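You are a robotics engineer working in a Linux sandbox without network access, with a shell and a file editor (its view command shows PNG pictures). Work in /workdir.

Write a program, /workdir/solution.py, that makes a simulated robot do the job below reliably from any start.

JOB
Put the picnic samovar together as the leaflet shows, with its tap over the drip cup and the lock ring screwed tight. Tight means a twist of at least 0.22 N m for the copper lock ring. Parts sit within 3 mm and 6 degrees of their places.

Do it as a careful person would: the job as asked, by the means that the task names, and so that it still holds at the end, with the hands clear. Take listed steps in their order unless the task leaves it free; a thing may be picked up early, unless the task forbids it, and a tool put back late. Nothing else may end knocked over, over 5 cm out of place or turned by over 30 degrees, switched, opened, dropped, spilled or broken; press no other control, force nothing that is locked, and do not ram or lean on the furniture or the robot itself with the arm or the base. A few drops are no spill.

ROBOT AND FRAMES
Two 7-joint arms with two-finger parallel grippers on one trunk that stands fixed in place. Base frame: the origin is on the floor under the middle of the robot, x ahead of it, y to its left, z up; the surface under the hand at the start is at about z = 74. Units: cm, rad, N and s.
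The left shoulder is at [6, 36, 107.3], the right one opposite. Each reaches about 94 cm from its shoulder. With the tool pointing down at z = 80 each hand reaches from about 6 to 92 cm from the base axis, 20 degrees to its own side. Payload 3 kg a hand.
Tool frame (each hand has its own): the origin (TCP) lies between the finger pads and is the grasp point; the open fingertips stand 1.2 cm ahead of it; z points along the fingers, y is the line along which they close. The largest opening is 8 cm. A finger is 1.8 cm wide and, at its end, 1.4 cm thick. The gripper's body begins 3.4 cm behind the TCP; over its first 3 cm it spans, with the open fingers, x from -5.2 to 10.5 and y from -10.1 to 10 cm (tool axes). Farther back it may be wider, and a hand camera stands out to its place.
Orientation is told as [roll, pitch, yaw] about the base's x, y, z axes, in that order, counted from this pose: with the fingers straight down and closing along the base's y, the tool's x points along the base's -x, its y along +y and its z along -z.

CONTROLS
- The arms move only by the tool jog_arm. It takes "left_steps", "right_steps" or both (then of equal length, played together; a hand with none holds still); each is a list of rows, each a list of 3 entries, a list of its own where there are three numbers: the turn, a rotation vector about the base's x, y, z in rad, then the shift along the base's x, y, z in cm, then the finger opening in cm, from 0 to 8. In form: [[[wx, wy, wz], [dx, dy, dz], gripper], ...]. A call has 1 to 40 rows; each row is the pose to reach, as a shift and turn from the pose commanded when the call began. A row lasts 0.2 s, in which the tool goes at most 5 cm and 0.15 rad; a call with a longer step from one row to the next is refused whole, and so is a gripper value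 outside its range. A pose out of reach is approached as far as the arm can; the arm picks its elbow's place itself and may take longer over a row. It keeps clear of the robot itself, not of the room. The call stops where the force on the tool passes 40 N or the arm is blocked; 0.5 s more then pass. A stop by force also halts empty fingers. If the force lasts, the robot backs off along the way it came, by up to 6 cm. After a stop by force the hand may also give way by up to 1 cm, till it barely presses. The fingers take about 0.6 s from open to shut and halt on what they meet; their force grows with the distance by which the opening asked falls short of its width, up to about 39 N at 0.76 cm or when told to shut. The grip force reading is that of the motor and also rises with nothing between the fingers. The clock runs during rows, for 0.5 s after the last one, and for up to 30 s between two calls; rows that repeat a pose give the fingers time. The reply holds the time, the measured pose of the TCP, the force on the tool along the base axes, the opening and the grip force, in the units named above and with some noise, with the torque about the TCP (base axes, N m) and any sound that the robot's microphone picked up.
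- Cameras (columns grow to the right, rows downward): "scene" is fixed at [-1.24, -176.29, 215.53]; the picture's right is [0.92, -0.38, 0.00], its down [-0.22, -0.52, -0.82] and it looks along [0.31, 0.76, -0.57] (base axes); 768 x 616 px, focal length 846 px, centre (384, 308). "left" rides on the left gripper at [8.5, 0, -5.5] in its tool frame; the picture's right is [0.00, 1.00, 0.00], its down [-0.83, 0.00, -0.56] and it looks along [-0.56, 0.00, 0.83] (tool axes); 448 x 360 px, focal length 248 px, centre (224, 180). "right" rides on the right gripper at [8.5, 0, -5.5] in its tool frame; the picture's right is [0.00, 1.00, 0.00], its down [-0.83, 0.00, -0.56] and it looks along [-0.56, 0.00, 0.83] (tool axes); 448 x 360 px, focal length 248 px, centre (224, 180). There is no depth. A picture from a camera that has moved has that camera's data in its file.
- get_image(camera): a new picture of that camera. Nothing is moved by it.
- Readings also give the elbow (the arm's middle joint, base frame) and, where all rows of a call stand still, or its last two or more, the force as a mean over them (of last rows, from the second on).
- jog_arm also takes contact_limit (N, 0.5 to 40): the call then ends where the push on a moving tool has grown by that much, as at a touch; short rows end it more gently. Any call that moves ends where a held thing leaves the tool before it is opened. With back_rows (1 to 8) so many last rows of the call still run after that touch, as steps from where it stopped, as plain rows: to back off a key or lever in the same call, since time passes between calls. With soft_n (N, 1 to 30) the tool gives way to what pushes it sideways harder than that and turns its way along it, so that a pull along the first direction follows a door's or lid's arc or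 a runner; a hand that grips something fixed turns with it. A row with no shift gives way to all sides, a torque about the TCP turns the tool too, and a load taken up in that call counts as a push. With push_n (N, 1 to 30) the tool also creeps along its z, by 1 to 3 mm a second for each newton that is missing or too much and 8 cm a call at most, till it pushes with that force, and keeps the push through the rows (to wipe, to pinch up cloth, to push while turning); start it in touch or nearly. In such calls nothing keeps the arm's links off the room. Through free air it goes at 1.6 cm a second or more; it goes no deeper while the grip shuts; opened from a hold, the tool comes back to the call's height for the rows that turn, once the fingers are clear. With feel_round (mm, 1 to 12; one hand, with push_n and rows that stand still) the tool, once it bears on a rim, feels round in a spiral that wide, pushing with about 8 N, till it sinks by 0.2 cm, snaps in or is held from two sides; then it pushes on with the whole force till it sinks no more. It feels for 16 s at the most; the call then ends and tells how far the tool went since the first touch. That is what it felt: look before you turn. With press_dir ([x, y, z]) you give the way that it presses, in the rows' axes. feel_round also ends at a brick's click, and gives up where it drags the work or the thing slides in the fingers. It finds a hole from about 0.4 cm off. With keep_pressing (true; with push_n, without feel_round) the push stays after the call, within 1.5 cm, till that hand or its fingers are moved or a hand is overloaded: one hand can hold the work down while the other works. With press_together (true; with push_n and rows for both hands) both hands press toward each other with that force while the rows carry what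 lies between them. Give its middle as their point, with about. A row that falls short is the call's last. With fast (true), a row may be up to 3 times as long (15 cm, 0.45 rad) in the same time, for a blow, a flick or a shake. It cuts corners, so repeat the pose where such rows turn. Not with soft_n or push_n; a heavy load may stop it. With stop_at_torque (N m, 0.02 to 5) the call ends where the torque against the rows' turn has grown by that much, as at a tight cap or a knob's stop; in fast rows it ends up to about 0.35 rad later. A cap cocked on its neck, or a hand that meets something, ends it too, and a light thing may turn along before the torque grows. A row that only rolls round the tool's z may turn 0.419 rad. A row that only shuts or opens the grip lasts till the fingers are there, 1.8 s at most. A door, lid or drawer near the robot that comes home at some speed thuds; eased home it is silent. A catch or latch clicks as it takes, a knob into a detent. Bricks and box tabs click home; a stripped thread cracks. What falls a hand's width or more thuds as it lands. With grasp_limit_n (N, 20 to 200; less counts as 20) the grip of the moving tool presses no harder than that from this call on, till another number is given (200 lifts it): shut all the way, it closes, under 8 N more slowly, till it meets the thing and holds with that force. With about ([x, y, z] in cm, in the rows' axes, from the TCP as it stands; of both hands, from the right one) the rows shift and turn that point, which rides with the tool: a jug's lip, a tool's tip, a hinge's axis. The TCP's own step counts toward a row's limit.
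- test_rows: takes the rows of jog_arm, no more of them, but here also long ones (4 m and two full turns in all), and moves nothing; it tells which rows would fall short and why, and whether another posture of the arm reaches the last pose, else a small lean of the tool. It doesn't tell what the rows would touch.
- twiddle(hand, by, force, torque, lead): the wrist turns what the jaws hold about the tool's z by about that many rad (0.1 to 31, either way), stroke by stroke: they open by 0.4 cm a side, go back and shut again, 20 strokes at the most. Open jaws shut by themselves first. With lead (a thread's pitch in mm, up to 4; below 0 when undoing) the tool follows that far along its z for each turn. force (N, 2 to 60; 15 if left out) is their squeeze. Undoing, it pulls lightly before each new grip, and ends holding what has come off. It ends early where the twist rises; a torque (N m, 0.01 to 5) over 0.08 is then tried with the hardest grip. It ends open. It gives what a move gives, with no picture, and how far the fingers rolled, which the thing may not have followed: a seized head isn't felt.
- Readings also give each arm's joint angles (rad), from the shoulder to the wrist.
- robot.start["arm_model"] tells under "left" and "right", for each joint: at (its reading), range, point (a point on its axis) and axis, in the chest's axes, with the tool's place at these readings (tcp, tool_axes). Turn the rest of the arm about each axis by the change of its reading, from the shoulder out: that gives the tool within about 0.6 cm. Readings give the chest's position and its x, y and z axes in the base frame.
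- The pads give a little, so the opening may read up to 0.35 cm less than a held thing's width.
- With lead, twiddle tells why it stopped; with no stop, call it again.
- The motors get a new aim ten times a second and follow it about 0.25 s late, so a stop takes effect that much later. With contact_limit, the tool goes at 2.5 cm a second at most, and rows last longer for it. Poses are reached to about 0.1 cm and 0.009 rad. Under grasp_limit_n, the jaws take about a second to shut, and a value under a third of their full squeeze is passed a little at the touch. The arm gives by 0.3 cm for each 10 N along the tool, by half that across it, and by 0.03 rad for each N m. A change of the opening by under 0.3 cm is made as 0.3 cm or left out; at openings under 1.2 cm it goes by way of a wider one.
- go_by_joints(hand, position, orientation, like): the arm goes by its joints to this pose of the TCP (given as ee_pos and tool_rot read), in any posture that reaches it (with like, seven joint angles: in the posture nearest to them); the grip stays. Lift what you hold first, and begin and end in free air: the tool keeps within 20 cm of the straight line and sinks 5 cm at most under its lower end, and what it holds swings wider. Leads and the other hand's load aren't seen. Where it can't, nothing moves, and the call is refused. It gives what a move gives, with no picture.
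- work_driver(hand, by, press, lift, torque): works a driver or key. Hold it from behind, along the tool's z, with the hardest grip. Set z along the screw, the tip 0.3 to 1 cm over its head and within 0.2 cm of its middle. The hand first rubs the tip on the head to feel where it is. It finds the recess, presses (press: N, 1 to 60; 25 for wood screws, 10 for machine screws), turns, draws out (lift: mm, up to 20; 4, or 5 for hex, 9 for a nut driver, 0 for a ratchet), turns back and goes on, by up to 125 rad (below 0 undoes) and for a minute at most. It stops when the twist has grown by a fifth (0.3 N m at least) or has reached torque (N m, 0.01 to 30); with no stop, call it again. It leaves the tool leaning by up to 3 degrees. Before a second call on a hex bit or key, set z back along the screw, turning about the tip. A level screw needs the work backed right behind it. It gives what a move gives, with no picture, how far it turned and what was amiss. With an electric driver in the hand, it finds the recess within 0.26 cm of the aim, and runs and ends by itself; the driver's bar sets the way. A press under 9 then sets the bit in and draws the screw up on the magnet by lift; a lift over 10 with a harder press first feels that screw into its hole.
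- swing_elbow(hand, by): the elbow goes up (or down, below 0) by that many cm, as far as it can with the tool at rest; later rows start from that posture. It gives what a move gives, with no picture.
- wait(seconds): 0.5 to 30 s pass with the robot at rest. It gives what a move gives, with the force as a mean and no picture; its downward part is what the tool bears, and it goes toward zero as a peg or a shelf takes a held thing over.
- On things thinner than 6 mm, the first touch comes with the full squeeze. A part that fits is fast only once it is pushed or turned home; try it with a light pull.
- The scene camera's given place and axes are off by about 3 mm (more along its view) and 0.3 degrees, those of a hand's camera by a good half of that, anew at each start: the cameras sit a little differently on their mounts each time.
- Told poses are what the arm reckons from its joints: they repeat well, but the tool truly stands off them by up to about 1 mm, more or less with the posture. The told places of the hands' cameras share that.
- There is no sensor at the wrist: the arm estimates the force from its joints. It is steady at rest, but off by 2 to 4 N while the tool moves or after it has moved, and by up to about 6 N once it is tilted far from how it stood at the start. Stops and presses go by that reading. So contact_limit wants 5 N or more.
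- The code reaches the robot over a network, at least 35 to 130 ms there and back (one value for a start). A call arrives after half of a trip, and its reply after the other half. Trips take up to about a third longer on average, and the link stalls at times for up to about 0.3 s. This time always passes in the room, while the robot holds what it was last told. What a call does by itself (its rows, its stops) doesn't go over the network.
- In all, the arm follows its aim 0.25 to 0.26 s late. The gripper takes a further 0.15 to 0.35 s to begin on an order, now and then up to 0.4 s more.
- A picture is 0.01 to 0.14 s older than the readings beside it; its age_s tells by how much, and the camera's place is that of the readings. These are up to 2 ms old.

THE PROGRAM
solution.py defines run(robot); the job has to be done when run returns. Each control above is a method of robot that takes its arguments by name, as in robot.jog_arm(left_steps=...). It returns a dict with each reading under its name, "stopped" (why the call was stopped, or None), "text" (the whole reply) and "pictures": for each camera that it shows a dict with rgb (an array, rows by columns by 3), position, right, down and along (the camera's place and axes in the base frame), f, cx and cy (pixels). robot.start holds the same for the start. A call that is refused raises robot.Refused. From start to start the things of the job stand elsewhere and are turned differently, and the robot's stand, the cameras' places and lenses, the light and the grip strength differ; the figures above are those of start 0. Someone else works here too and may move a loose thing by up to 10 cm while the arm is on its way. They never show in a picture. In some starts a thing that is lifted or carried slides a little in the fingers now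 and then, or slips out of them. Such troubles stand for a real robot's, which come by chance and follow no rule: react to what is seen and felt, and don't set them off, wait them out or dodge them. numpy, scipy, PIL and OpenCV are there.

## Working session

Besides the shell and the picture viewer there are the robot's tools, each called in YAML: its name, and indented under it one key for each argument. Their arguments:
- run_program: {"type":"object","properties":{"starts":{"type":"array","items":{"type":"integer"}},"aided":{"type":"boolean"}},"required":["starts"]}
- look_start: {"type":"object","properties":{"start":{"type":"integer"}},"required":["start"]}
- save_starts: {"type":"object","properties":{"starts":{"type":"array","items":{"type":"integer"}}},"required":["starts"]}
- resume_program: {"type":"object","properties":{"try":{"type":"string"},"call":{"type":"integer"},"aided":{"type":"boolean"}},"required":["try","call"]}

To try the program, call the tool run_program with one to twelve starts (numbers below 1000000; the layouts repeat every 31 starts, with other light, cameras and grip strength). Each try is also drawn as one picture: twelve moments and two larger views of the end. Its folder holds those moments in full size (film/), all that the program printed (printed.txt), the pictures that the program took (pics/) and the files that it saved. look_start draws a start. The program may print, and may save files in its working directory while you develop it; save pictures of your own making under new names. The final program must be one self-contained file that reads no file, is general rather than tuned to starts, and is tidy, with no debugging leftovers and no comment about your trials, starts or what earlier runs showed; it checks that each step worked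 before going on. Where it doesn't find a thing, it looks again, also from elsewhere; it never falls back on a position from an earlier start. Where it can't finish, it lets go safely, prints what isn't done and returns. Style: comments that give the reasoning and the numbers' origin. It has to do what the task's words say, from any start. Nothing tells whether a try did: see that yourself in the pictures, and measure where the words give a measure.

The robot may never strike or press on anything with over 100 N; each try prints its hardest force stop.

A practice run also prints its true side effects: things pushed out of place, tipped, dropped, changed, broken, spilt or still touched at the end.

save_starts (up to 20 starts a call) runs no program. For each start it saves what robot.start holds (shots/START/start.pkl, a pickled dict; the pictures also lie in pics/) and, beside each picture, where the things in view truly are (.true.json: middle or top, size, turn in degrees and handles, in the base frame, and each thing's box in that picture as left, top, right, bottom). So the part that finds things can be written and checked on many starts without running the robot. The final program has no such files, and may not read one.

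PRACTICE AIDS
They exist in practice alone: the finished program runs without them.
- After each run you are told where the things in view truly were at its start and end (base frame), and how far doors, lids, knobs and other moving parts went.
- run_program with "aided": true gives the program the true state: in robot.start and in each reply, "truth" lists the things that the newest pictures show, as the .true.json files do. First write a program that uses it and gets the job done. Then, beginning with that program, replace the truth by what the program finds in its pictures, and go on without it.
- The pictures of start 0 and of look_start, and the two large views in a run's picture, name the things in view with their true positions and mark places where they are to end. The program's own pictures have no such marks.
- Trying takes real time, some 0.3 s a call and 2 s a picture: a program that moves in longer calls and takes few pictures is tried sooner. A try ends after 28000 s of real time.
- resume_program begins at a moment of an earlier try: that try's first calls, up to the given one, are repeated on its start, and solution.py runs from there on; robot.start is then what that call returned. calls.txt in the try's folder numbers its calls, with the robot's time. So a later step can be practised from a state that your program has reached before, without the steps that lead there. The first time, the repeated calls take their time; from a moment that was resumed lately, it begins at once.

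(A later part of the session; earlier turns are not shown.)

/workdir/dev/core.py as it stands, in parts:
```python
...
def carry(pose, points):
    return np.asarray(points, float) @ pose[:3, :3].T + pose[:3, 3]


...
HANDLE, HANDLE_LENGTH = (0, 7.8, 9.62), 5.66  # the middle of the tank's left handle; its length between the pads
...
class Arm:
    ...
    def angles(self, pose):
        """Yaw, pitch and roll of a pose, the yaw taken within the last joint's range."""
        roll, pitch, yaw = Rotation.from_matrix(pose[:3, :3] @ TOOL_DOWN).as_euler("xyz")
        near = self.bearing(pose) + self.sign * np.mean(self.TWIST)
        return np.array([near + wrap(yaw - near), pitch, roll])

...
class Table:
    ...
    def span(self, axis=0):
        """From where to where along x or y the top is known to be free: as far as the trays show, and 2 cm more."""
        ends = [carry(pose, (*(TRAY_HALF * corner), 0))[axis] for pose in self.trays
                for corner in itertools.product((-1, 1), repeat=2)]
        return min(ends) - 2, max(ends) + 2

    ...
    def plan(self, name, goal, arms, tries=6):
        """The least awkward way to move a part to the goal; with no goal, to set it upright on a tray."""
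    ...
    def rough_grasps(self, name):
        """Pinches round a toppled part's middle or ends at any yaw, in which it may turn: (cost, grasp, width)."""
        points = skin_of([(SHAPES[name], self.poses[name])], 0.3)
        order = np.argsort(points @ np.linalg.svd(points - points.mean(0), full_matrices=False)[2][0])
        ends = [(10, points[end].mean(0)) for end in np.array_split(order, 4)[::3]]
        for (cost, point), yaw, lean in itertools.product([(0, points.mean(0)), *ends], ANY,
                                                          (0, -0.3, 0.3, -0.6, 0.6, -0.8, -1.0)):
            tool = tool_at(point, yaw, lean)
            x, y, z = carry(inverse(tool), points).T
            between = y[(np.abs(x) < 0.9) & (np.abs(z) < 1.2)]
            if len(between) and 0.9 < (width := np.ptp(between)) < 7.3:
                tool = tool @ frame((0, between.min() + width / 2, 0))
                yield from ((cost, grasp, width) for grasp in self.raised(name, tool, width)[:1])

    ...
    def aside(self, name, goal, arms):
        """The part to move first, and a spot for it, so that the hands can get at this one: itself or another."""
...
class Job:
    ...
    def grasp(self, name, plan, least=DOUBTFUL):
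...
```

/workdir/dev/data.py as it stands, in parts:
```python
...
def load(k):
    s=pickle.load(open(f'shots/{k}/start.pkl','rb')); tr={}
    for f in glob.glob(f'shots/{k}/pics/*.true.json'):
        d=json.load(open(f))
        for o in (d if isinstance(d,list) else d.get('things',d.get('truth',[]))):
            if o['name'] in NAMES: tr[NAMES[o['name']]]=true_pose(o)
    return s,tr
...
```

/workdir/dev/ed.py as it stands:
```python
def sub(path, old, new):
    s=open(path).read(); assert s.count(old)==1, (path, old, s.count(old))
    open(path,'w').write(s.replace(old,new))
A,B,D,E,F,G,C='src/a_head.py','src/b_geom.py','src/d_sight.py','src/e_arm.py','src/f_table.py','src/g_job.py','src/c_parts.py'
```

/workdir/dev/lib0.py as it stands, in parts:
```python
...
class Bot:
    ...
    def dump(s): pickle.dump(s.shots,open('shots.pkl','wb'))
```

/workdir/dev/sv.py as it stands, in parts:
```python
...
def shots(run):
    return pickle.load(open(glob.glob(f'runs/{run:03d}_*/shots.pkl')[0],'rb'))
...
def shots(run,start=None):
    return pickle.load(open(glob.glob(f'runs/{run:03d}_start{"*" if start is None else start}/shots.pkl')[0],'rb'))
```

```bash
cd /workdir && cat dev/tankdrop.py dev/mktank.py dev/mkresume.py | cut -c1-220; cat src/e_arm.py
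```

```text
# ======== repeated forced drops of the tank near the foot (development only)
_V = dict(hover=3.5, step=3.0, d=None, armed=False)
_get = _Robot.__getattr__
def _dropping(s, k):
    f = _get(s, k)
    if k != "jog_arm": return f
    def call(**kw):
        h = "left" if "left_steps" in kw else "right"; arm = _JOB[0].arms[h == "right"]; rows = kw[h + "_steps"]
        if arm.held != "tank" or _V["d"] is None or not _V["armed"] or len(kw) > 1: return f(**kw)
        seat = _JOB[0].table.seat("tank")[:2, 3]
        for i, row in enumerate(rows):
            if np.linalg.norm((arm.pose @ arm.grip)[:2, 3] + row[1][:2] - seat) < _V["d"] + 1.25 * _V["step"]:
                rows = (rows + [rows[-1]] * 3)[:i + 4]; rows += [rows[-1]] * 4
                r = f(**{h + "_steps": [[a, b, 8 if j >= i else c] for j, (a, b, c) in enumerate(rows)][:40]})
                s.wait(seconds=2); s.get_image(camera="scene"); t = _TRUTH["tank"]
                msg = f"DROP hover {_V['hover']} step {_V['step']} d {_V['d']:.1f} -> tilt {t[1]} off {np.round(t[0][:2,3]-seat)}"
                _log(msg); print(msg); _V["d"] = None; arm.opening = 8
                return {**r, "stopped": "the held thing left the tool"}
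        return f(**kw)
    return call
_Robot.__getattr__ = _dropping
_put = Job.put
def _myput(self, *a):
    _V["armed"] = True
    try: _put(self, *a)
    finally: _V["armed"] = False
Job.put = _myput
_steps = Job.open_steps
Job.open_steps = lambda self: iter(()) if "tank" in self.table.seated else _steps(self)
Job.review = lambda self: None
_plain = _jrun
def _exp(self):
    T = self.table; rng = np.random.default_rng(int(abs(self.arms[0].pose[:3, 3].sum()) * 100) + @SEED@); first = rng.integers(2)
    for n in range(@N@):
        _V.update(@VARIANTS@[(n + first) % len(@VARIANTS@)], d=rng.uniform(*@RANGE@))
        _plain(self)
        if n < @N@ - 1:
            T.seated.remove("tank")
            home = max(T.trays, key=lambda t: t[1, 3])[:3, 3] + (3, 4, 0)
            spots = sorted(itertools.islice(T.spots("tank", T.as_it_lies("tank")), 60), key=lambda s: np.linalg.norm(s[:3, 3] - home))
            self.shift("tank", next(s for s in spots if T.plan("tank", s, self.arms).arm))
_jrun = _exp
"mktank.py N variants range seed : solution.py = dev build with repeated forced drops of the tank"
import sys
n,variants,rng,seed=sys.argv[1:5]
s=open('dev/core.py').read()
for a,b in (('step=3.0 if arm.held else 4.0','step=_V["step"] if arm.held == "tank" else 3.0 if arm.held else 4.0'),('part.entry + 3.5 * UP','part.entry + (_V["hover"] if name == "tank" else 3.5) * UP'),('print(f"{mishap
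    if a not in s: print("not found",a)
    s=s.replace(a,b)
h=open('dev/tankdrop.py').read().replace('@N@',n).replace('@VARIANTS@',variants).replace('@RANGE@',rng).replace('@SEED@',seed)
open('solution.py','w').write(s+open('dev/tail.py').read()+h)
"mkresume.py RUN START SHOT 'body' : solution.py = core + tail + a job that starts from that shot's table"
import sys; sys.path.insert(0,'dev')
from sv import *
run,start,i=map(int,sys.argv[1:4]); body=sys.argv[4]
s=shots(run,start)[i]; S=shots(run,start)
mounts={c:[x['mount'].tolist() for x in S if x['cam']==c][-1] for c in ('left','right')}
state=dict(poses={k:v.tolist() for k,v in s['poses'].items()},trays=[t.tolist() for t in s['trays']],stands=[t.tolist() for t in s['stands']],seated=s['seated'],mounts=mounts)
src=open('dev/core.py').read()+open('dev/tail.py').read()+f'''
_STATE={state!r}
_orig_run=Job.run
def _resumed(self):
    job=self; T=table=self.table; T.poses={{k:np.array(v) for k,v in _STATE['poses'].items()}}
    T.trays=[np.array(v) for v in _STATE['trays']]; T.stands=[np.array(v) for v in _STATE['stands']]; T.seated=list(_STATE['seated'])
    for arm in self.arms: arm.mounts=[np.array(_STATE['mounts'][arm.side])]*5
'''+''.join('    '+l+'\n' for l in body.split('\n'))+'_jrun=_resumed\n'
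open('solution.py','w').write(src)
# ---------------------------------------------------------------- the arms

class Mishap(Exception):
    """A step went wrong in a way that a fresh look and another try may mend."""


class Arm:
    """One arm: its readings, its reach, and its moves along lines."""
    # From the arm's model: the wrist lies 20.7 cm behind the TCP and 8.8 cm beside the tool's axis,
    # and at most 71.9 cm from the shoulder. The last joint's range is -3.65 to 2.08 rad; TWIST keeps inside it.
    WRIST_BACK, WRIST_ASIDE, STRETCH, TWIST = 20.7, 8.8, 71.9, (-3.3, 1.85)

    def __init__(self, robot, side, traces):
        self.robot, self.side, self.sign = robot, side, 1 if side == "left" else -1
        chest = frame(robot.start["chest position"], np.transpose(robot.start["chest axes"]))
        self.shoulder = carry(chest, robot.start["arm_model"][side]["point"][0])
        self.held, self.grip = None, None  # the part in the fingers, and its pose in the tool's frame
        self.source = None    # the part's pose and the tool's when it was taken, and the opening round it
        self.traces = traces  # where the pose is noted in which a part slips
        self.mounts = []      # measures of the camera's mount
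        self.read(robot.start)
        self.opening = min(self.width, 8.0)

    def read(self, reply):
        roll, pitch, yaw = reply[self.side + "_tool_rot"]
        self.pose = tool_at(reply[self.side + "_ee_pos"], yaw, pitch, roll)
        self.width, self.torque = reply[self.side + "_width"], reply[self.side + "_torque"]
        # Steep leans swing the elbow sideways, and it stays there; the shoulder then soon meets a stop.
        self.swivelled = abs(reply[self.side + "_joint angles"][2]) > 0.7
        return reply

    def look(self):
        """A view through this hand's camera. The first ones with open fingers also tell its true mount."""
        picture = self.robot.get_image(camera=self.side)["pictures"][self.side]
        if len(self.mounts) < 5 and self.width > 7.5 and not self.held:
            self.mounts.append(mount_error(View(picture, self.pose, self.width)))
        return View(picture, self.pose, self.width, np.median(self.mounts or [np.zeros(3)], 0))

    def bearing(self, pose):
        return np.arctan2(*(pose[:3, 3] - self.shoulder)[1::-1])

    def angles(self, pose):
        """Yaw, pitch and roll of a pose, the yaw taken within the last joint's range."""
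        roll, pitch, yaw = Rotation.from_matrix(pose[:3, :3] @ TOOL_DOWN).as_euler("xyz")
        near = self.bearing(pose) + self.sign * np.mean(self.TWIST)
        return np.array([near + wrap(yaw - near), pitch, roll])

    def line(self, one, two, spacing=1.0):
        """Poses from one to the other, that many cm apart; 12 cm count for a rad, about the hand's own size."""
        start, swing, way = self.angles(one), self.angles(two) - self.angles(one), (two - one)[:3, 3]
        count = int(max(np.linalg.norm(way[:2]), 12 * np.abs(swing).max()) / spacing) + 2
        return [tool_at(one[:3, 3] + share * way, *(start + share * swing)) for share in np.linspace(0, 1, count)]

    def rows(self, poses):
        """Rows count from the measured pose, so each call also takes out the last one's error."""
        return {self.side + "_steps": [[turn_vector(pose[:3, :3] @ self.pose[:3, :3].T).tolist(),
                                        (pose[:3, 3] - self.pose[:3, 3]).tolist(), float(self.opening)]
                                       for pose in poses]}

    def can_follow(self, *poses):
        """Whether the joints allow a way through the poses; with a steeply leaning tool, reach alone doesn't tell."""
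        way = [pose for one, two in zip((self.pose, *poses), poses) for pose in self.line(one, two, 10)[1:]]
        return "fall short" not in self.robot.test_rows(**self.rows(way))["text"]

    def wrist(self, pose):
        behind = pose[:3, 3] - self.WRIST_BACK * pose[:3, 2]
        home = self.shoulder - behind
        return behind + self.WRIST_ASIDE * unit(home - (home @ pose[:3, 2]) * pose[:3, 2])

    def spare(self, pose):
        """How many cm farther the arm could stretch at this pose."""
        return self.STRETCH - np.linalg.norm(self.wrist(pose) - self.shoulder)

    def within_reach(self, pose):
        """The pose, drawn level toward the shoulder as far as need be."""
        while (lack := 0.7 - self.spare(pose)) > 0:
            pose = shifted(pose, (lack + 0.05) * unit((self.shoulder - pose[:3, 3]) * [1, 1, 0]))
        return pose

    def forearm(self, pose):
        """Points along the underside of the wrist and forearm, which are about 14 cm thick."""
        wrist = self.wrist(pose)
        along = unit((self.shoulder - wrist) * [1, 1, 0])
        round_it = [7 * (np.sin(a) * np.cross(UP, along) - np.cos(a) * UP) for a in np.linspace(-1.6, 1.6, 11)]
        return np.array([wrist + back * along + out for back in range(-4, 24, 2) for out in round_it])

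    def move(self, *poses, opening=None, step=4.0, rest=1, **options):
        """Goes through the poses at step cm a row; tells whether a touch under contact_limit ended it."""
        self.opening = self.opening if opening is None else opening
        poses = [self.pose, *poses]
        legs = [(b[:3, 3] - a[:3, 3], turn_vector(b[:3, :3] @ a[:3, :3].T)) for a, b in zip(poses, poses[1:])]
        # 0.03 rad of turn count as a cm, which keeps the fastest rows within their limit of 0.15 rad.
        ends = np.cumsum([0] + [max(np.linalg.norm(way), np.linalg.norm(swing) / 0.03, 1e-6) for way, swing in legs])
        path = []
        for done in np.linspace(0, ends[-1], int(ends[-1] / step) + 2)[1:]:
            k = np.searchsorted(ends, done) - 1
            share = (done - ends[k]) / (ends[k + 1] - ends[k])
            path.append(frame(poses[k][:3, 3] + share * legs[k][0], turn(share * legs[k][1]) @ poses[k][:3, :3]))
        path += [poses[-1]] * rest
        for first in range(0, len(path), 40):
            stopped = self.read(self.robot.jog_arm(**self.rows(path[first:first + 40]), **options))["stopped"]
            if self.held and (self.width < 0.15 or "left the tool" in (stopped or "")):
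                lost, self.held = self.held, None
                self.traces[lost] = self.pose @ self.grip
                raise Mishap(f"the {lost} slipped out of the fingers")
            if stopped and options:
                return True
            missed = np.linalg.norm(self.pose[:3, 3] - path[first:first + 40][-1][:3, 3])
            if stopped or (missed > 1.0 and "push_n" not in options):
                raise Mishap(f"the {self.side} arm was held up: {stopped or 'out of reach'}")
        return False

    def feel(self, pose, limit=6.0):
        """Creeps to the pose; tells whether it met something first. 6 N is just above the reading's drift."""
        return self.move(pose, step=0.25 if self.held else 0.5, contact_limit=limit)

    def fingers_to(self, opening):
        self.move(self.pose, opening=opening, rest=2)

    def unswivel(self):
        """Brings the elbow back over the line from the shoulder to the hand, which points down in free air."""
        with contextlib.suppress(self.robot.Refused):
            self.read(self.robot.go_by_joints(hand=self.side, position=self.pose[:3, 3].tolist(),
                                              orientation=[0, 0, 0], like=[0, -0.4, 0, 2.55, 0, 1.0, 0]))

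    def things(self):
        """The hand and what it holds, as (shape, pose)."""
        load = [(SHAPES[self.held], self.pose @ self.grip)] if self.held else []
        return [(PALM, self.pose), *fingers(self.pose, self.width), *load]
```

```bash
cd /workdir && grep -n -i -A12 '"tank"' src/c_parts.py | cut -c1-170 | head -70; grep -n "HANDLE" src/c_parts.py | cut -c1-170; cat dev/taside.py dev/mock.py dev/sv.py | cut -c1-200
```

```text
27:    "tank": Shape(
28-        spun([(0, 0), (2.58, 0), (2.62, 0.7), (4.73, 2.56), (5.31, 3.56), (5.43, 7.05), (5.61, 9.63), (5.05, 11.2),
29-              (4.61, 11.2), (4.61, 4.0), (1.9, 3.0), (1.9, 15.8), (1.55, 15.8), (1.55, 3.0), (0, 3.0)], BRASS),
30-        spun([(0, 2.2), (0.98, 2.2), (0.98, 4.6), (0.65, 4.6), (0.58, 2.6), (0, 2.6)], BRASS, x=-8.51),
31-        *tube([(-5.0, 0, 3.39), (-7.6, 0, 3.39)], 0.5, BRASS),
32-        *tube([(-9.4, 0, 3.39), (-10.5, 0, 3.39), (-11.0, 0, 2.9), (-11.0, 0, 1.55)], 0.36, BRASS),
33-        *(rod for y in (-1, 1) for rod in tube([(-2.37, 7.8 * y, 9.62), (2.37, 7.8 * y, 9.62)], 0.63, WOOD)),
34-        *(rod for y in (-1, 1) for x in (-2.0, 2.0)
35-          for rod in tube([(x, 5.2 * y, 7.9), (x, 6.9 * y, 8.1), (x, 7.7 * y, 9.3)], 0.25, BRASS))),
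36-    "key": Shape(
37-        spun([(0, 0), (0.5, 0), (0.5, 2.0), (0.74, 2.07), (0.41, 2.61), (0, 2.61)], BRASS),
38-        slab([(0.5, 2.55), (1.28, 3.61), (1.1, 4.57), (0, 5.18), (-1.1, 4.57), (-1.28, 3.61), (-0.5, 2.55)],
39-             (-0.24, 0.24), BRASS)),
--
79:    "tank": Part("foot", (0, 0, 5.2), UP * 0.8, (0, 0, 14.3), 6.5, 3.8, ANY, ONE),
80:    "key": Part("tank", (-8.51, 0, 2.6), UP * 2.0, (0, 0, 3.75), 4.5, 2.46, HALF, HALF, (-0.18, 0.18)),
81:    "lid": Part("tank", (0, 0, 10.7), UP * 5.1, (0, 0, 2.85), 7.5, 4.93, ANY, ANY),
82:    "ring": Part("tank", (0, 0, 13.9), UP * 1.9, (0, 0, 1.35), 7.5, 5.57, ANY, ANY),
83:    "crown": Part("tank", (0, 0, 14.5), UP * 1.3, (0, 0, 2.6), 7.6, 5.74, ANY, ANY),
84-    "pot": Part("crown", (0, 0, 2.2), UP * 0.9, (0, 0, 6.4), 6.4, 4.45, ANY, ONE),
85-    "cover": Part("pot", (0, 0, 5.2), UP * 0.6, (0, 0, 2.9), 3.5, 1.29, ANY, ANY),
86-}
87-# Where a part that has fallen over can be pinched. face: the yaw of the closing line against the part, which
88-# also turns the point; None where any yaw will do.
89-Waist = collections.namedtuple("Waist", "point width face cant", defaults=[None, 0])
90-WAISTS = {
91-    "cup": [Waist((0, 0, 2.0), 5.62)],
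92-    "drawer": [Waist((-1.6, 0, 1.0), 1.18, np.pi / 2), *(Waist((x, 0, 0.9), 4.24, np.pi / 2) for x in (1.5, 5.3))],
93-    "grate": [Waist((0, 0, 2.0), 1.12), Waist((0, 0, 0.25), 5.2)],
94:    "tank": [Waist((0, 0, 14.5), 3.8)],
95-    "key": [*(Waist((0, 0, 3.9), 2.46, 0, cant) for cant in PARTS["key"].cants), Waist((0, 0, 3.9), 0.48, np.pi / 2)],
96-    "lid": [Waist((0, 0, 2.1), 4.95), *(Waist((0, y, 0.6), 3.25) for y in (3.57, -3.57))],
97-    "ring": [Waist((0, 0, 0.6), 5.55)],
98-    "crown": [Waist((0, 0, 2.6), 5.76)],
99-    "pot": [Waist((0, 0, 5.9), 4.43), Waist((0, 0, 3.1), 7.36)],
100-    "cover": [Waist((0, 0, 2.4), 1.32), Waist((0, 0, 0.75), 4.45)],
101-}
102-LOOKALIKES = ("cup", "ring", "crown")  # all round, 5.6 to 5.8 cm wide and of a warm colour
103-RING_TRAVEL = 0.6  # from where its thread begins till it bears on the lid
104-RING_PITCH = 0.2   # a turn, right-handed
105-HANDLE, HANDLE_LENGTH = (0, 7.8, 9.62), 5.66  # the middle of the tank's left handle; its length between the pads
106-
105:HANDLE, HANDLE_LENGTH = (0, 7.8, 9.62), 5.66  # the middle of the tank's left handle; its length between the pads
from sv import *
S=pickle.load(open('runs/015_start1/shots.pkl','rb')); s=S[-1]
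class R:
    def __init__(s,st): s.start=st
job=Job(R(load(1)[0])); T=job.table; T.poses=s['poses']; T.trays=s['trays']; T.stands=s['stands']; T.seated=s['seated']
t=time.time(); print(T.plan('drawer',T.seat('drawer'),job.arms).cost,T.plan('drawer',T.seat('drawer'),job.arms,True).cost,time.time()-t)
o,sp=T.aside('drawer',T.seat('drawer'),job.arms); print(o,sp[:3,3],T.poses[o][:3,3],time.time()-t)
print(T.plan('key',T.poses['key'],job.arms)[::2])
"""Kinematic stand-in with true-pose vision: finds coding errors and planning dead ends."""
from data import *
import core, traceback
NAME={id(s):n for n,s in SHAPES.items()}
class World:
    class Refused(Exception): pass
    def __init__(s,k,drops,seed=0):
        st,tr=load(k); s2,tr2=load(k+31); tr={**tr2,**tr}; s.start=st; s.true=tr; s.rng=np.random.default_rng(seed)
        s.tool={h:tool_of(st,h) for h in('left','right')}; s.w={h:8.0 for h in s.tool}; s.hold={}; s.drops=dict(drops); s.n=0; s.went=0; s.wound=False; s.rolled=0; s.pic=st['pictures']['left']
    def reply(s,**k):
        r=dict(stopped=None,text='',**k) if 'text' not in k and 'stopped' not in k else {**dict(stopped=None,text=''),**k}
        for h,T in s.tool.items():
            r[h+'_ee_pos']=T[:3,3]; r[h+'_tool_rot']=Rotation.from_matrix(T[:3,:3]@TOOL_DOWN).as_euler('xyz'); r[h+'_width']=s.w[h]; r[h+'_joint angles']=[0]*7; r[h+'_torque']=[0,0,0.1+0.5*(s.wound an
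        return r
    def test_rows(s,**k): return dict(text='every row is in reach')
    def get_image(s,camera): return dict(pictures={camera:s.pic})
    def twiddle(s,hand,**k):
        s.true['ring']=at_height(s.true['ring'],s.true['tank'][2,3]+13.3); s.tool[hand]=at_height(s.tool[hand],s.true['ring'][2,3]+1.35); return s.reply(text='rose to the torque')
    def jog_arm(s,**k):
        s.n+=1; h='left' if 'left_steps' in k else 'right'; T0=s.tool[h]; prev=np.zeros(6)
        for w,d,g in k[h+'_steps']:
            if np.linalg.norm(np.subtract(d,prev[3:]))>5 or np.linalg.norm(turn_vector(turn(w)@turn(prev[:3]).T))>(0.45 if k.get('fast') else 0.15): raise s.Refused('long step')
            step=np.linalg.norm(np.subtract(d,prev[3:])); dr=np.linalg.norm(turn_vector(turn(w)@turn(prev[:3]).T)); prev=np.r_[w,d]
            s.tool[h]=frame(T0[:3,3]+d,turn(w)@T0[:3,:3])
            if 'grasp_limit_n' in k and g==0: s.hold[h]=None; s.w[h]=5.5
            elif h in s.hold and s.hold[h] is None:
                s.rolled+=dr; s.true['ring']=at_height(s.true['ring'],s.true['tank'][2,3]+13.9-0.6*min(s.rolled/18.85,1)); s.wound=s.rolled>18.85
                if g>6: del s.hold[h]; s.w[h]=g
                if s.wound and 'stop_at_torque' in k: return s.reply(stopped='torque')
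            elif h in s.hold:
                n,G=s.hold[h]; new=s.tool[h]@G
                if n=='foot':
                    for o in s.job.table.seated:
                        if o!='foot': s.true[o]=new@inverse(s.true['foot'])@s.true[o]
                s.true[n]=new; s.went+=step
                if g>s.w[h]+0.2:
                    del s.hold[h]; s.w[h]=g; s.settle(n)
                elif n in s.drops and s.went>10:
                    tilt=s.drops.pop(n); del s.hold[h]; s.w[h]=0; s.fall(n,tilt); return s.reply(stopped='the held thing left the tool')
            elif g<s.w[h]-1e-6 and (g==0 or abs(g-5.3)<1e-6):
                if g==0:
                    n,p=s.lastplan; s.hold[h]=(n,inverse(s.tool[h])@s.true[n]); s.w[h]=p.width; s.went=0
                else: s.w[h]=5.6
            elif not (abs(g-5.3)<1e-6): s.w[h]=g
        return s.reply()
    def settle(s,n):
        T=s.job.table; p=s.true[n]
        if n!='foot' and PARTS[n].on in T.seated and np.linalg.norm(T.seat(n)[:3,3]-p[:3,3])<1: s.true[n]=upright(*T.seat(n)[:3,3],heading_of(p)); return
        if tilt_of(p)<0.6: s.true[n]=T.grounded(n,upright(*p[:3,3],heading_of(p)))
        else: s.true[n]=rest(T,n,p)
        print('   set down',n,'tilt',round(tilt_of(p),2),'->',round(tilt_of(s.true[n]),2))
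    def fall(s,n,tilt):
        T=s.job.table
        for _ in range(500):
            p=shifted(frame(s.true[n][:3,3],turn(UP*s.rng.uniform(0,7))@turn([tilt,0,0])@turn(UP*s.rng.uniform(0,7))),np.r_[s.rng.normal(size=2)*6,0])
            p=rest(T,n,p); pts=skin_of([(SHAPES[n],p)],0.5)
            if clearance(pts,[t for t in T.things(n) if t[0] is not TRAY])>0.3 and len(set(T.on_tray(pts,-0.2))|set(T.on_tray(pts,0.8)))==1 and 58<pts[:,0].min() and pts[:,0].max()<90: break
        s.true[n]=p; print('   DROP',n,p[:3,3],'tilt',round(tilt_of(p),2))
def rest(T,n,p):
    "rolls downhill to a stable pose on a plane"
    pts=SHAPES[n].skin(0.4)[0]; c=pts.mean(0); R=p[:3,:3]; rng=np.random.default_rng(1)
    def h(R): return -((pts-c)@R[2]).min()
    for st in np.repeat([0.3 if n=='key' else 0.05,0.05,0.02,0.005],300):
        Q=turn(np.r_[rng.normal(size=2)*st,0])@R
        if h(Q)<h(R): R=Q
    q=frame(carry(p,c)-R@c,R)
    if tilt_of(q)<0.05: q=upright(*q[:3,3],heading_of(q))
    return T.grounded(n,q)
def play(k,drops={},seed=0,verbose=True):
    W=World(k,drops,seed)
    class V:
        def __init__(s,*a): pass
    core.View=V; core.mount_error=lambda v:np.zeros(3)
    def name_of(shape): return 'key' if shape is KEY_IN_STAND else NAME.get(id(shape),'foot')
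    def fit(views,shape,expected,spread,others=(),about=None):
        if shape is TRAY: return Sighting(expected,0.6,1,500)
        t=W.true[name_of(shape)]
        return Sighting(t,0.7,1,200) if apart(shape,t,expected)<1.5 else Sighting(expected,0.2,1,200)
    cnt=[0]
    def search(view,shape,rests,level,others):
        if shape is TRAY: cnt[0]+=1; return 0.6,W.true['trayL' if cnt[0]%2 else 'trayR']
        t=W.true[name_of(shape)]; return (0.7,t) if tilt_of(t)<0.1 else (0.1,t)
    core.fit=fit; core.search=search; core.righted=lambda view,shape,seen,*a:seen
    core.stray_places=lambda views,shape,level,others:[carry(W.true[name_of(shape)],shape.middle)]*bool(views)
    core.tumbled=lambda views,shape,place,level,others:[W.true[name_of(shape)]]
    g=core.Job.__dict__.get('_grasp',core.Job.grasp); core.Job._grasp=g
    def grasp(self,name,plan,*a):
        W.lastplan=(name,plan)
        if self.table.toppled(name): print('   grasp toppled',name,plan.arm.side,f'cost {plan.cost:.0f} w {plan.width}',plan.arm.angles(self.table.poses[name]@plan.grasp),'->',plan.arm.angles(plan.goa
        return g(self,name,plan,*a)
    core.Job.grasp=grasp
    wo=core.Table.__dict__.get('_wo',core.Table.way_out); core.Table._wo=wo
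    def way_out(self,arm):
        r=wo(self,arm)
        if r.any(): print('   slide',arm.held,r)
        return r
    core.Table.way_out=way_out
    W.job=core.Job(W); t0=time.time()
    try: W.job.run(); res='done'
    except Mishap as e: res=f'NOT DONE {e}'
    except Exception: res=traceback.format_exc()[-330:]
    print(k,drops,res,W.n,'calls',round(time.time()-t0),'s',flush=True)
if __name__=='__main__':
    for k in eval(sys.argv[1]): play(k,eval(sys.argv[2]) if len(sys.argv)>2 else {},k)
from data import *
import glob
def shots(run):
    return pickle.load(open(glob.glob(f'runs/{run:03d}_*/shots.pkl')[0],'rb'))
def vw(s):
    v=View(s['picture'],s['tool'],s['width'],s['mount']); v.raw=s['picture']['rgb']; return v
def show(run,idx,out='dev/a.png',size=(620,480),names=None,truth=False,crop=False):
    S=shots(run); ims=[]
    for i in idx:
        s=S[i]; v=vw(s); P=dict(s['poses'])
        if s['held']: P[s['held']]=s['tool']@s['grip']
        for n,p,_ in s['fits']:
            if n in SHAPES: P[n]=p
        if truth: P.update({n:t[0] for n,t in s['truth'].items()})
        th=[(SHAPES[n],p) for n,p in P.items() if names is None or n in names]
        im=overlay(v,th,size=size,crop=crop,others=[(SHAPES[n],p) for n,p in P.items() if names is not None and n not in names]) if th else cv2.resize(v.raw,None,fx=size[0]/448,fy=size[0]/448)[::-1,::
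        cv2.putText(im,f'{i} c{s["call"]}',(4,16),0,0.5,(255,255,0),1); ims.append(im)
    return ims

def shots(run,start=None):
    return pickle.load(open(glob.glob(f'runs/{run:03d}_start{"*" if start is None else start}/shots.pkl')[0],'rb'))
```

```bash
cd /workdir && for s in 51 52 53 54 55 58; do echo "== $s"; grep "STUDIED tank" runs/062_start$s/log.txt | tail -2 | cut -c1-150; tail -4 runs/062_start$s/printed.txt | cut -c1-120; done; ls runs/062_start51/film | tail -4; ls runs/061_start25; tail -3 runs/061_start25/calls.txt; cat runs/061_start25/printed.txt | cut -c1-120
```

```text
== 51
[549  1113] STUDIED tank [83.55  7.09 78.72] h32.3 t81.5 41s TRUE (array([90.13, 15.03, 71.2 ]), 81, 549)
[604  1262] STUDIED tank [83.54  7.1  78.72] h32.3 t81.5 86s TRUE (array([90.13, 15.03, 71.2 ]), 81, 604)
neither hand can take the tank where it 
neither hand can take the tank where it 
Not done: placing the tank, placing the key, placing the lid, placing the ring, tightening the lock ring, placing the cr
calls 649 time 1411.3 pictures 120
== 52
[365   722] STUDIED tank [83.31  8.74 78.55] h77.9 t79.3 45s TRUE (array([90.99, 15.42, 69.6 ]), 79, 365)
[408   817] STUDIED tank [83.31  8.73 78.55] h77.7 t79.3 190s TRUE (array([90.99, 15.42, 69.6 ]), 79, 408)
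neither hand can take the tank where it 
neither hand can take the tank where it 
Not done: placing the tank, placing the key, placing the lid, placing the ring, tightening the lock ring, placing the cr
calls 431 time 949.2 pictures 85
== 53
[664  1731] STUDIED tank NOT FOUND 329s TRUE (array([60.63,  0.51, 65.4 ]), 140, 664)
[757  2014] STUDIED tank NOT FOUND 225s TRUE (array([60.63,  0.51, 65.4 ]), 140, 757)
the tank is nowhere to be seen
the tank is nowhere to be seen
Not done: placing the tank, placing the key, placing the lid, placing the ring, tightening the lock ring, placing the cr
calls 763 time 2057.3 pictures 187
== 54
[2352  1759] STUDIED tank [79.09 -2.83 82.72] h13.1 t111.0 56s TRUE (array([90.37, -3.1 , 70.3 ]), 111, 2352)
[3092  2169] STUDIED tank [79.12 -2.83 82.73] h13.2 t111.0 37s TRUE (array([90.37, -3.1 , 70.3 ]), 111, 3092)
neither hand can take the tank where it 
neither hand can take the tank where it 
Not done: placing the tank, placing the key, placing the lid, placing the ring, tightening the lock ring, placing the cr
calls 4167 time 2701.8 pictures 101
== 55
[669  1472] STUDIED tank [86.13  9.38 79.18] h47.3 t87.5 71s TRUE (array([96.08, 12.96, 70.8 ]), 87, 669)
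[760  1617] STUDIED tank [86.13  9.38 79.18] h47.1 t87.5 43s TRUE (array([96.08, 12.96, 70.8 ]), 87, 760)
neither hand can take the tank where it 
neither hand can take the tank where it 
Not done: placing the tank, placing the key, placing the lid, placing the ring, tightening the lock ring, placing the cr
calls 831 time 1715.3 pictures 149
== 58
[523  1208] STUDIED tank [ 80.82 -13.4   77.03] h109.7 t60.3 96s TRUE (array([ 86.41, -14.08,  66.5 ]), 60, 523)
[574  1394] STUDIED tank [ 80.83 -13.41  76.98] h109.5 t60.3 70s TRUE (array([ 86.41, -14.08,  66.5 ]), 60, 574)
neither hand can take the tank where it 
neither hand can take the tank where it 
Not done: placing the tank, placing the key, placing the lid, placing the ring, tightening the lock ring, placing the cr
calls 605 time 1508.3 pictures 125
08_788s.png
09_995s.png
10_1211s.png
11_1411s.png
calls.txt
film
film.png
pics
printed.txt
solution.py
477 898.6 s jog_arm
478 902.2 s jog_arm
479 904.1 s jog_arm
the cup slipped out of the fingers; trying again
the tank slipped out of the fingers; trying again
neither hand can take the tank where it lies; trying again
neither hand can take the tank where it lies; trying again
neither hand can take the tank where it lies; trying again
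neither hand can take the tank where it lies; trying again
neither hand can take the tank where it lies; trying again
Not done: placing the tank, placing the key, placing the lid, placing the ring, tightening the lock ring, placing the cr
```

```bash
cd /workdir && cat > dev/t6.py <<'E'
from sv import *
ims=[]
for st in (51,52,54,55,58):
    S=shots(62,st); s=S[-2]
    im=np.array(s['picture']['rgb'])[::-1,::-1].copy()
    cv2.putText(im,str(st),(4,16),0,0.6,(255,255,0),2); ims.append(im)
    last=[x for x in S if any(f[0]=='tank' for f in x['fits'])][-1]
    tank=max((f for f in last['fits'] if f[0]=='tank'),key=lambda f:f[2])
    print(st,tank[2],tank[1][:3,3].round(1),tank[1][:3,2].round(2),'foot',s['poses']['foot'][:3,3].round(1),list(s['poses']))
    pickle.dump(dict(poses={**last['poses'],'tank':tank[1]},trays=s['trays'],stands=s['stands'],seated=s['seated']),open(f'dev/far{st}.pkl','wb'))
import glob
f=sorted(glob.glob('runs/061_start25/pics/*.png'))[-2]
ims.append(cv2.imread(f)[::-1,::-1,::-1].copy())
cv2.imwrite('dev/a.png',np.vstack([np.hstack(ims[:3]),np.hstack(ims[3:])])[...,::-1])
E
PYTHONPATH=dev python dev/t6.py
```

```text
Traceback (most recent call last):
  File "/workdir/dev/t6.py", line 1, in <module>
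    from sv import *
  File "/workdir/dev/sv.py", line 1, in <module>
    from data import *
  File "/workdir/dev/data.py", line 2, in <module>
    import pickle,numpy as np,cv2,json,glob,time
ModuleNotFoundError: No module named 'cv2'
```

View /workdir/dev/a.png

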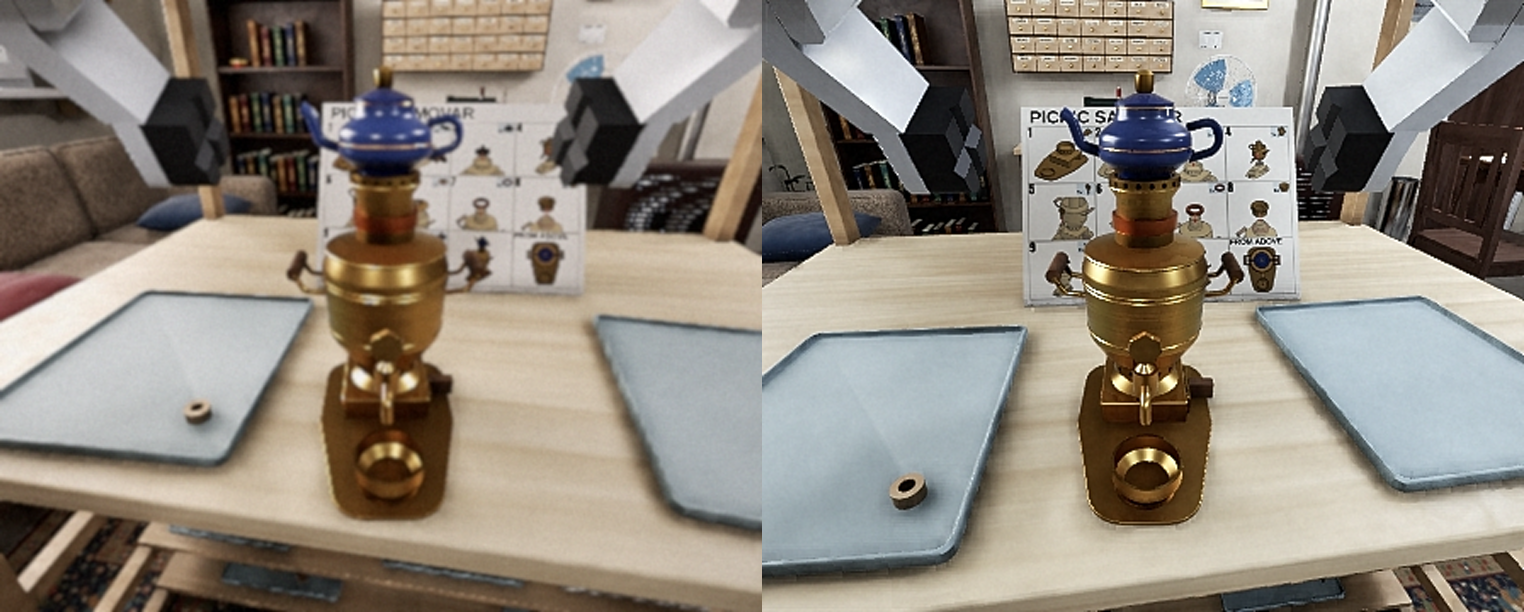

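```bash
cd /workdir && python dev/t6.py
```

```text
51 0.5299549089283285 [83.5  7.1 78.7] [0.68 0.72 0.15] foot [75.8  0.5 74. ] ['foot', 'cup', 'drawer', 'grate', 'lid', 'pot', 'ring', 'cover', 'crown', 'key']
52 0.5833197257499398 [83.3  8.7 78.4] [0.66 0.72 0.19] foot [74.7  1.  74. ] ['foot', 'cup', 'drawer', 'grate', 'lid', 'ring', 'cover', 'key', 'crown', 'pot']
54 0.5433243785797756 [79.2 -2.9 82.9] [ 0.92  0.04 -0.39] foot [75.4 -2.8 74. ] ['foot', 'cup', 'drawer', 'grate', 'lid', 'pot', 'ring', 'cover', 'crown', 'key']
55 0.49241494391062535 [86.1  9.4 79. ] [0.9  0.43 0.04] foot [72.8  3.2 74. ] ['foot', 'cup', 'drawer', 'grate', 'lid', 'pot', 'ring', 'cover', 'key', 'crown']
58 0.5394654419267981 [ 80.8 -13.4  76.8] [ 0.87 -0.02  0.5 ] foot [72.  -7.4 74. ] ['foot', 'cup', 'drawer', 'grate', 'lid', 'pot', 'ring', 'cover', 'crown', 'key']
```

View /workdir/dev/a.png

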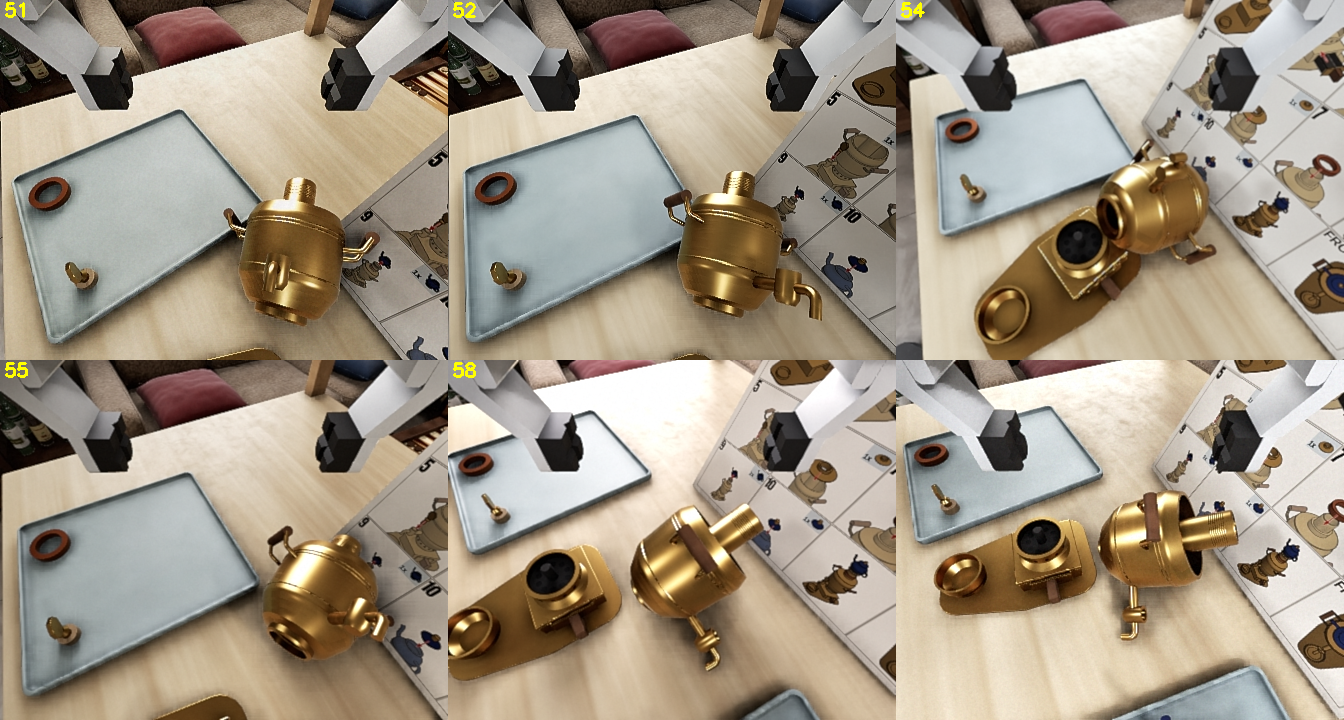

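```bash
cd /workdir && python - <<'E'
import sys; sys.path.append('/workdir/dev')
from ed import *
sub(C,'''its length between the pads
''','''its length between the pads
TANK_LUGS = [(-8.51, 0, 3.4), HANDLE, (0, -7.8, 9.62)]  # tap and handles; one of them sticks up from a fallen tank
''')
sub(F,'''"""Pinches round a toppled part's middle or ends at any yaw, in which it may turn: (cost, grasp, width)."""''','''"""Pinches round a part's middle, ends or lugs at any yaw, in which it may turn: (cost, grasp, width)."""''')
sub(F,'''np.array_split(order, 4)[::3]]
''','''np.array_split(order, 4)[::3]]
        ends += [(10, lug) for lug in carry(self.poses[name], TANK_LUGS) if name == "tank"]
''')
E
cat src/*.py > dev/core.py
cat > dev/t7.py <<'E'
from sv import *
np.set_printoptions(precision=2,suppress=True)
class R:
    n=0
    def __init__(s,st): s.start=st
    def test_rows(s,**k): s.n+=1; return dict(text='ok')
for st in map(int,sys.argv[1:]):
    s=pickle.load(open(f'dev/far{st}.pkl','rb')); r=R(load(1)[0])
    job=Job(r); T=job.table; T.poses=s['poses']; T.trays=s['trays']; T.stands=s['stands']; T.seated=s['seated']
    t=time.time(); print(st,'lugs',carry(T.poses['tank'],TANK_LUGS).round(1).tolist(),'span',np.round(T.span()),len(list(T.rough_grasps('tank'))),round(time.time()-t,1))
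    try:
        o,sp=T.aside('tank',None,job.arms); p=T.plan(o,sp,job.arms)
        print('  ',o,'cost',round(p.cost),p.arm.side,'grasp',p.grasp[:3,3],'w',round(p.width,2),p.arm.angles(T.poses[o]@p.grasp),'->',p.arm.angles(p.goal@p.grasp),p.goal[:3,3],p.goal[:3,2])
    except Mishap as e: print('  ',e)
    print('  ',round(time.time()-t),'s',r.n,'tests',flush=True)
E
(timeout 550 python dev/t7.py 51 52 54 > /tmp/o1 2>&1 &) ; timeout 550 python dev/t7.py 55 58; sleep 20; cat /tmp/o1
```

```text
55 lugs [[90.2, 7.8, 87.1], [91.6, 20.0, 82.3], [98.0, 7.0, 76.6]] span [55. 94.] 276 1.6
   tank cost 28 left grasp [-8.51 -0.    3.4 ] w 2.92 [-0.79 -0.6  -0.  ] -> [-0.79 -0.6  -0.  ] [67.9  22.79 79.78] [0.9  0.43 0.04]
   9 s 26 tests
58 lugs [[85.1, -21.5, 75.9], [85.5, -16.4, 87.9], [92.9, -10.9, 75.3]] span [55. 93.] 325 1.2
   tank cost 22 right grasp [0.17 7.79 9.53] w 5.17 [ 0.52 -0.6   0.  ] -> [ 0.  -0.6  0. ] [72.37 19.99 77.58] [ 0.74 -0.45  0.5 ]
   11 s 54 tests
51 lugs [[83.5, 10.1, 87.4], [84.8, 19.4, 78.2], [95.4, 8.6, 82.1]] span [55. 93.] 262 2.0
   tank cost 28 left grasp [-8.51 -0.    3.4 ] w 3.08 [ 0.  -0.3 -0. ] -> [ 0.  -0.3 -0. ] [77.35 20.52 79.32] [0.68 0.72 0.15]
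   11 s 26 tests
52 lugs [[87.8, 7.3, 86.3], [84.2, 19.7, 84.1], [95.2, 11.7, 76.3]] span [55. 91.] 246 1.7
   tank cost 24 left grasp [0.   7.8  9.62] w 1.26 [-1.05 -0.3  -0.  ] -> [-1.05 -0.3  -0.  ] [74.17 21.31 79.15] [0.66 0.72 0.19]
   9 s 26 tests
```

```bash
cd /workdir && cat /tmp/o1 | tail -3; for s in 51 52 54 55 58; do echo "== $s"; awk '/DROP hover/{d=NR; n=0} {l[NR]=$0} END{for(i=d;i<=NR;i++) if(l[i] ~ /DROP|STUDIED tank|SURVEY/ && n++<3) print substr(l[i],1,110)}' runs/062_start$s/log.txt; done; awk '/DROP hover/{d=NR; n=0} {l[NR]=$0} END{for(i=d;i<=NR;i++) if(l[i] ~ /DROP|STUDIED tank|SURVEY/ && n++<3) print substr(l[i],1,110)}' runs/062_start60/log.txt
```

```text
52 lugs [[87.8, 7.3, 86.3], [84.2, 19.7, 84.1], [95.2, 11.7, 76.3]] span [55. 91.] 246 1.7
   tank cost 24 left grasp [0.   7.8  9.62] w 1.26 [-1.05 -0.3  -0.  ] -> [-1.05 -0.3  -0.  ] [74.17 21.31 79.15] [0.66 0.72 0.19]
   9 s 26 tests
== 51
[283   490] DROP hover 1.3 step 1.2 d 3.9 -> tilt 81 off [14. 15.]
[285   493] SURVEY
[351   644] STUDIED tank [83.46  7.11 78.79] h29.7 t82.4 142s TRUE (array([90.13, 15.03, 71.2 ]), 81, 351)
== 52
[113   208] DROP hover 1.3 step 1.2 d 3.2 -> tilt 79 off [16. 15.]
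[115   211] SURVEY
[179   350] STUDIED tank [83.37  8.72 78.53] h77.4 t79.0 149s TRUE (array([90.99, 15.42, 69.6 ]), 79, 179)
== 54
[112   211] DROP hover 3.5 step 3.0 d 7.0 -> tilt 9 off [2. 9.]
[114   214] SURVEY
[164   323] STUDIED tank [77.12  7.12 75.34] h9.6 t8.9 83s TRUE (array([77.03,  6.  , 73.6 ]), 9, 164)
== 55
[253   452] DROP hover 3.5 step 3.0 d 5.0 -> tilt 87 off [23. 10.]
[255   455] SURVEY
[339   653] STUDIED tank NOT FOUND 288s TRUE (array([96.08, 12.96, 70.8 ]), 87, 339)
== 58
[196   360] DROP hover 3.5 step 3.0 d 2.9 -> tilt 60 off [14. -7.]
[198   362] SURVEY
[282   566] STUDIED tank NOT FOUND 284s TRUE (array([ 86.41, -14.08,  66.5 ]), 60, 282)
[420   790] DROP hover 1.3 step 1.2 d 1.9 -> tilt 87 off [19.  7.]
[422   793] SURVEY
```

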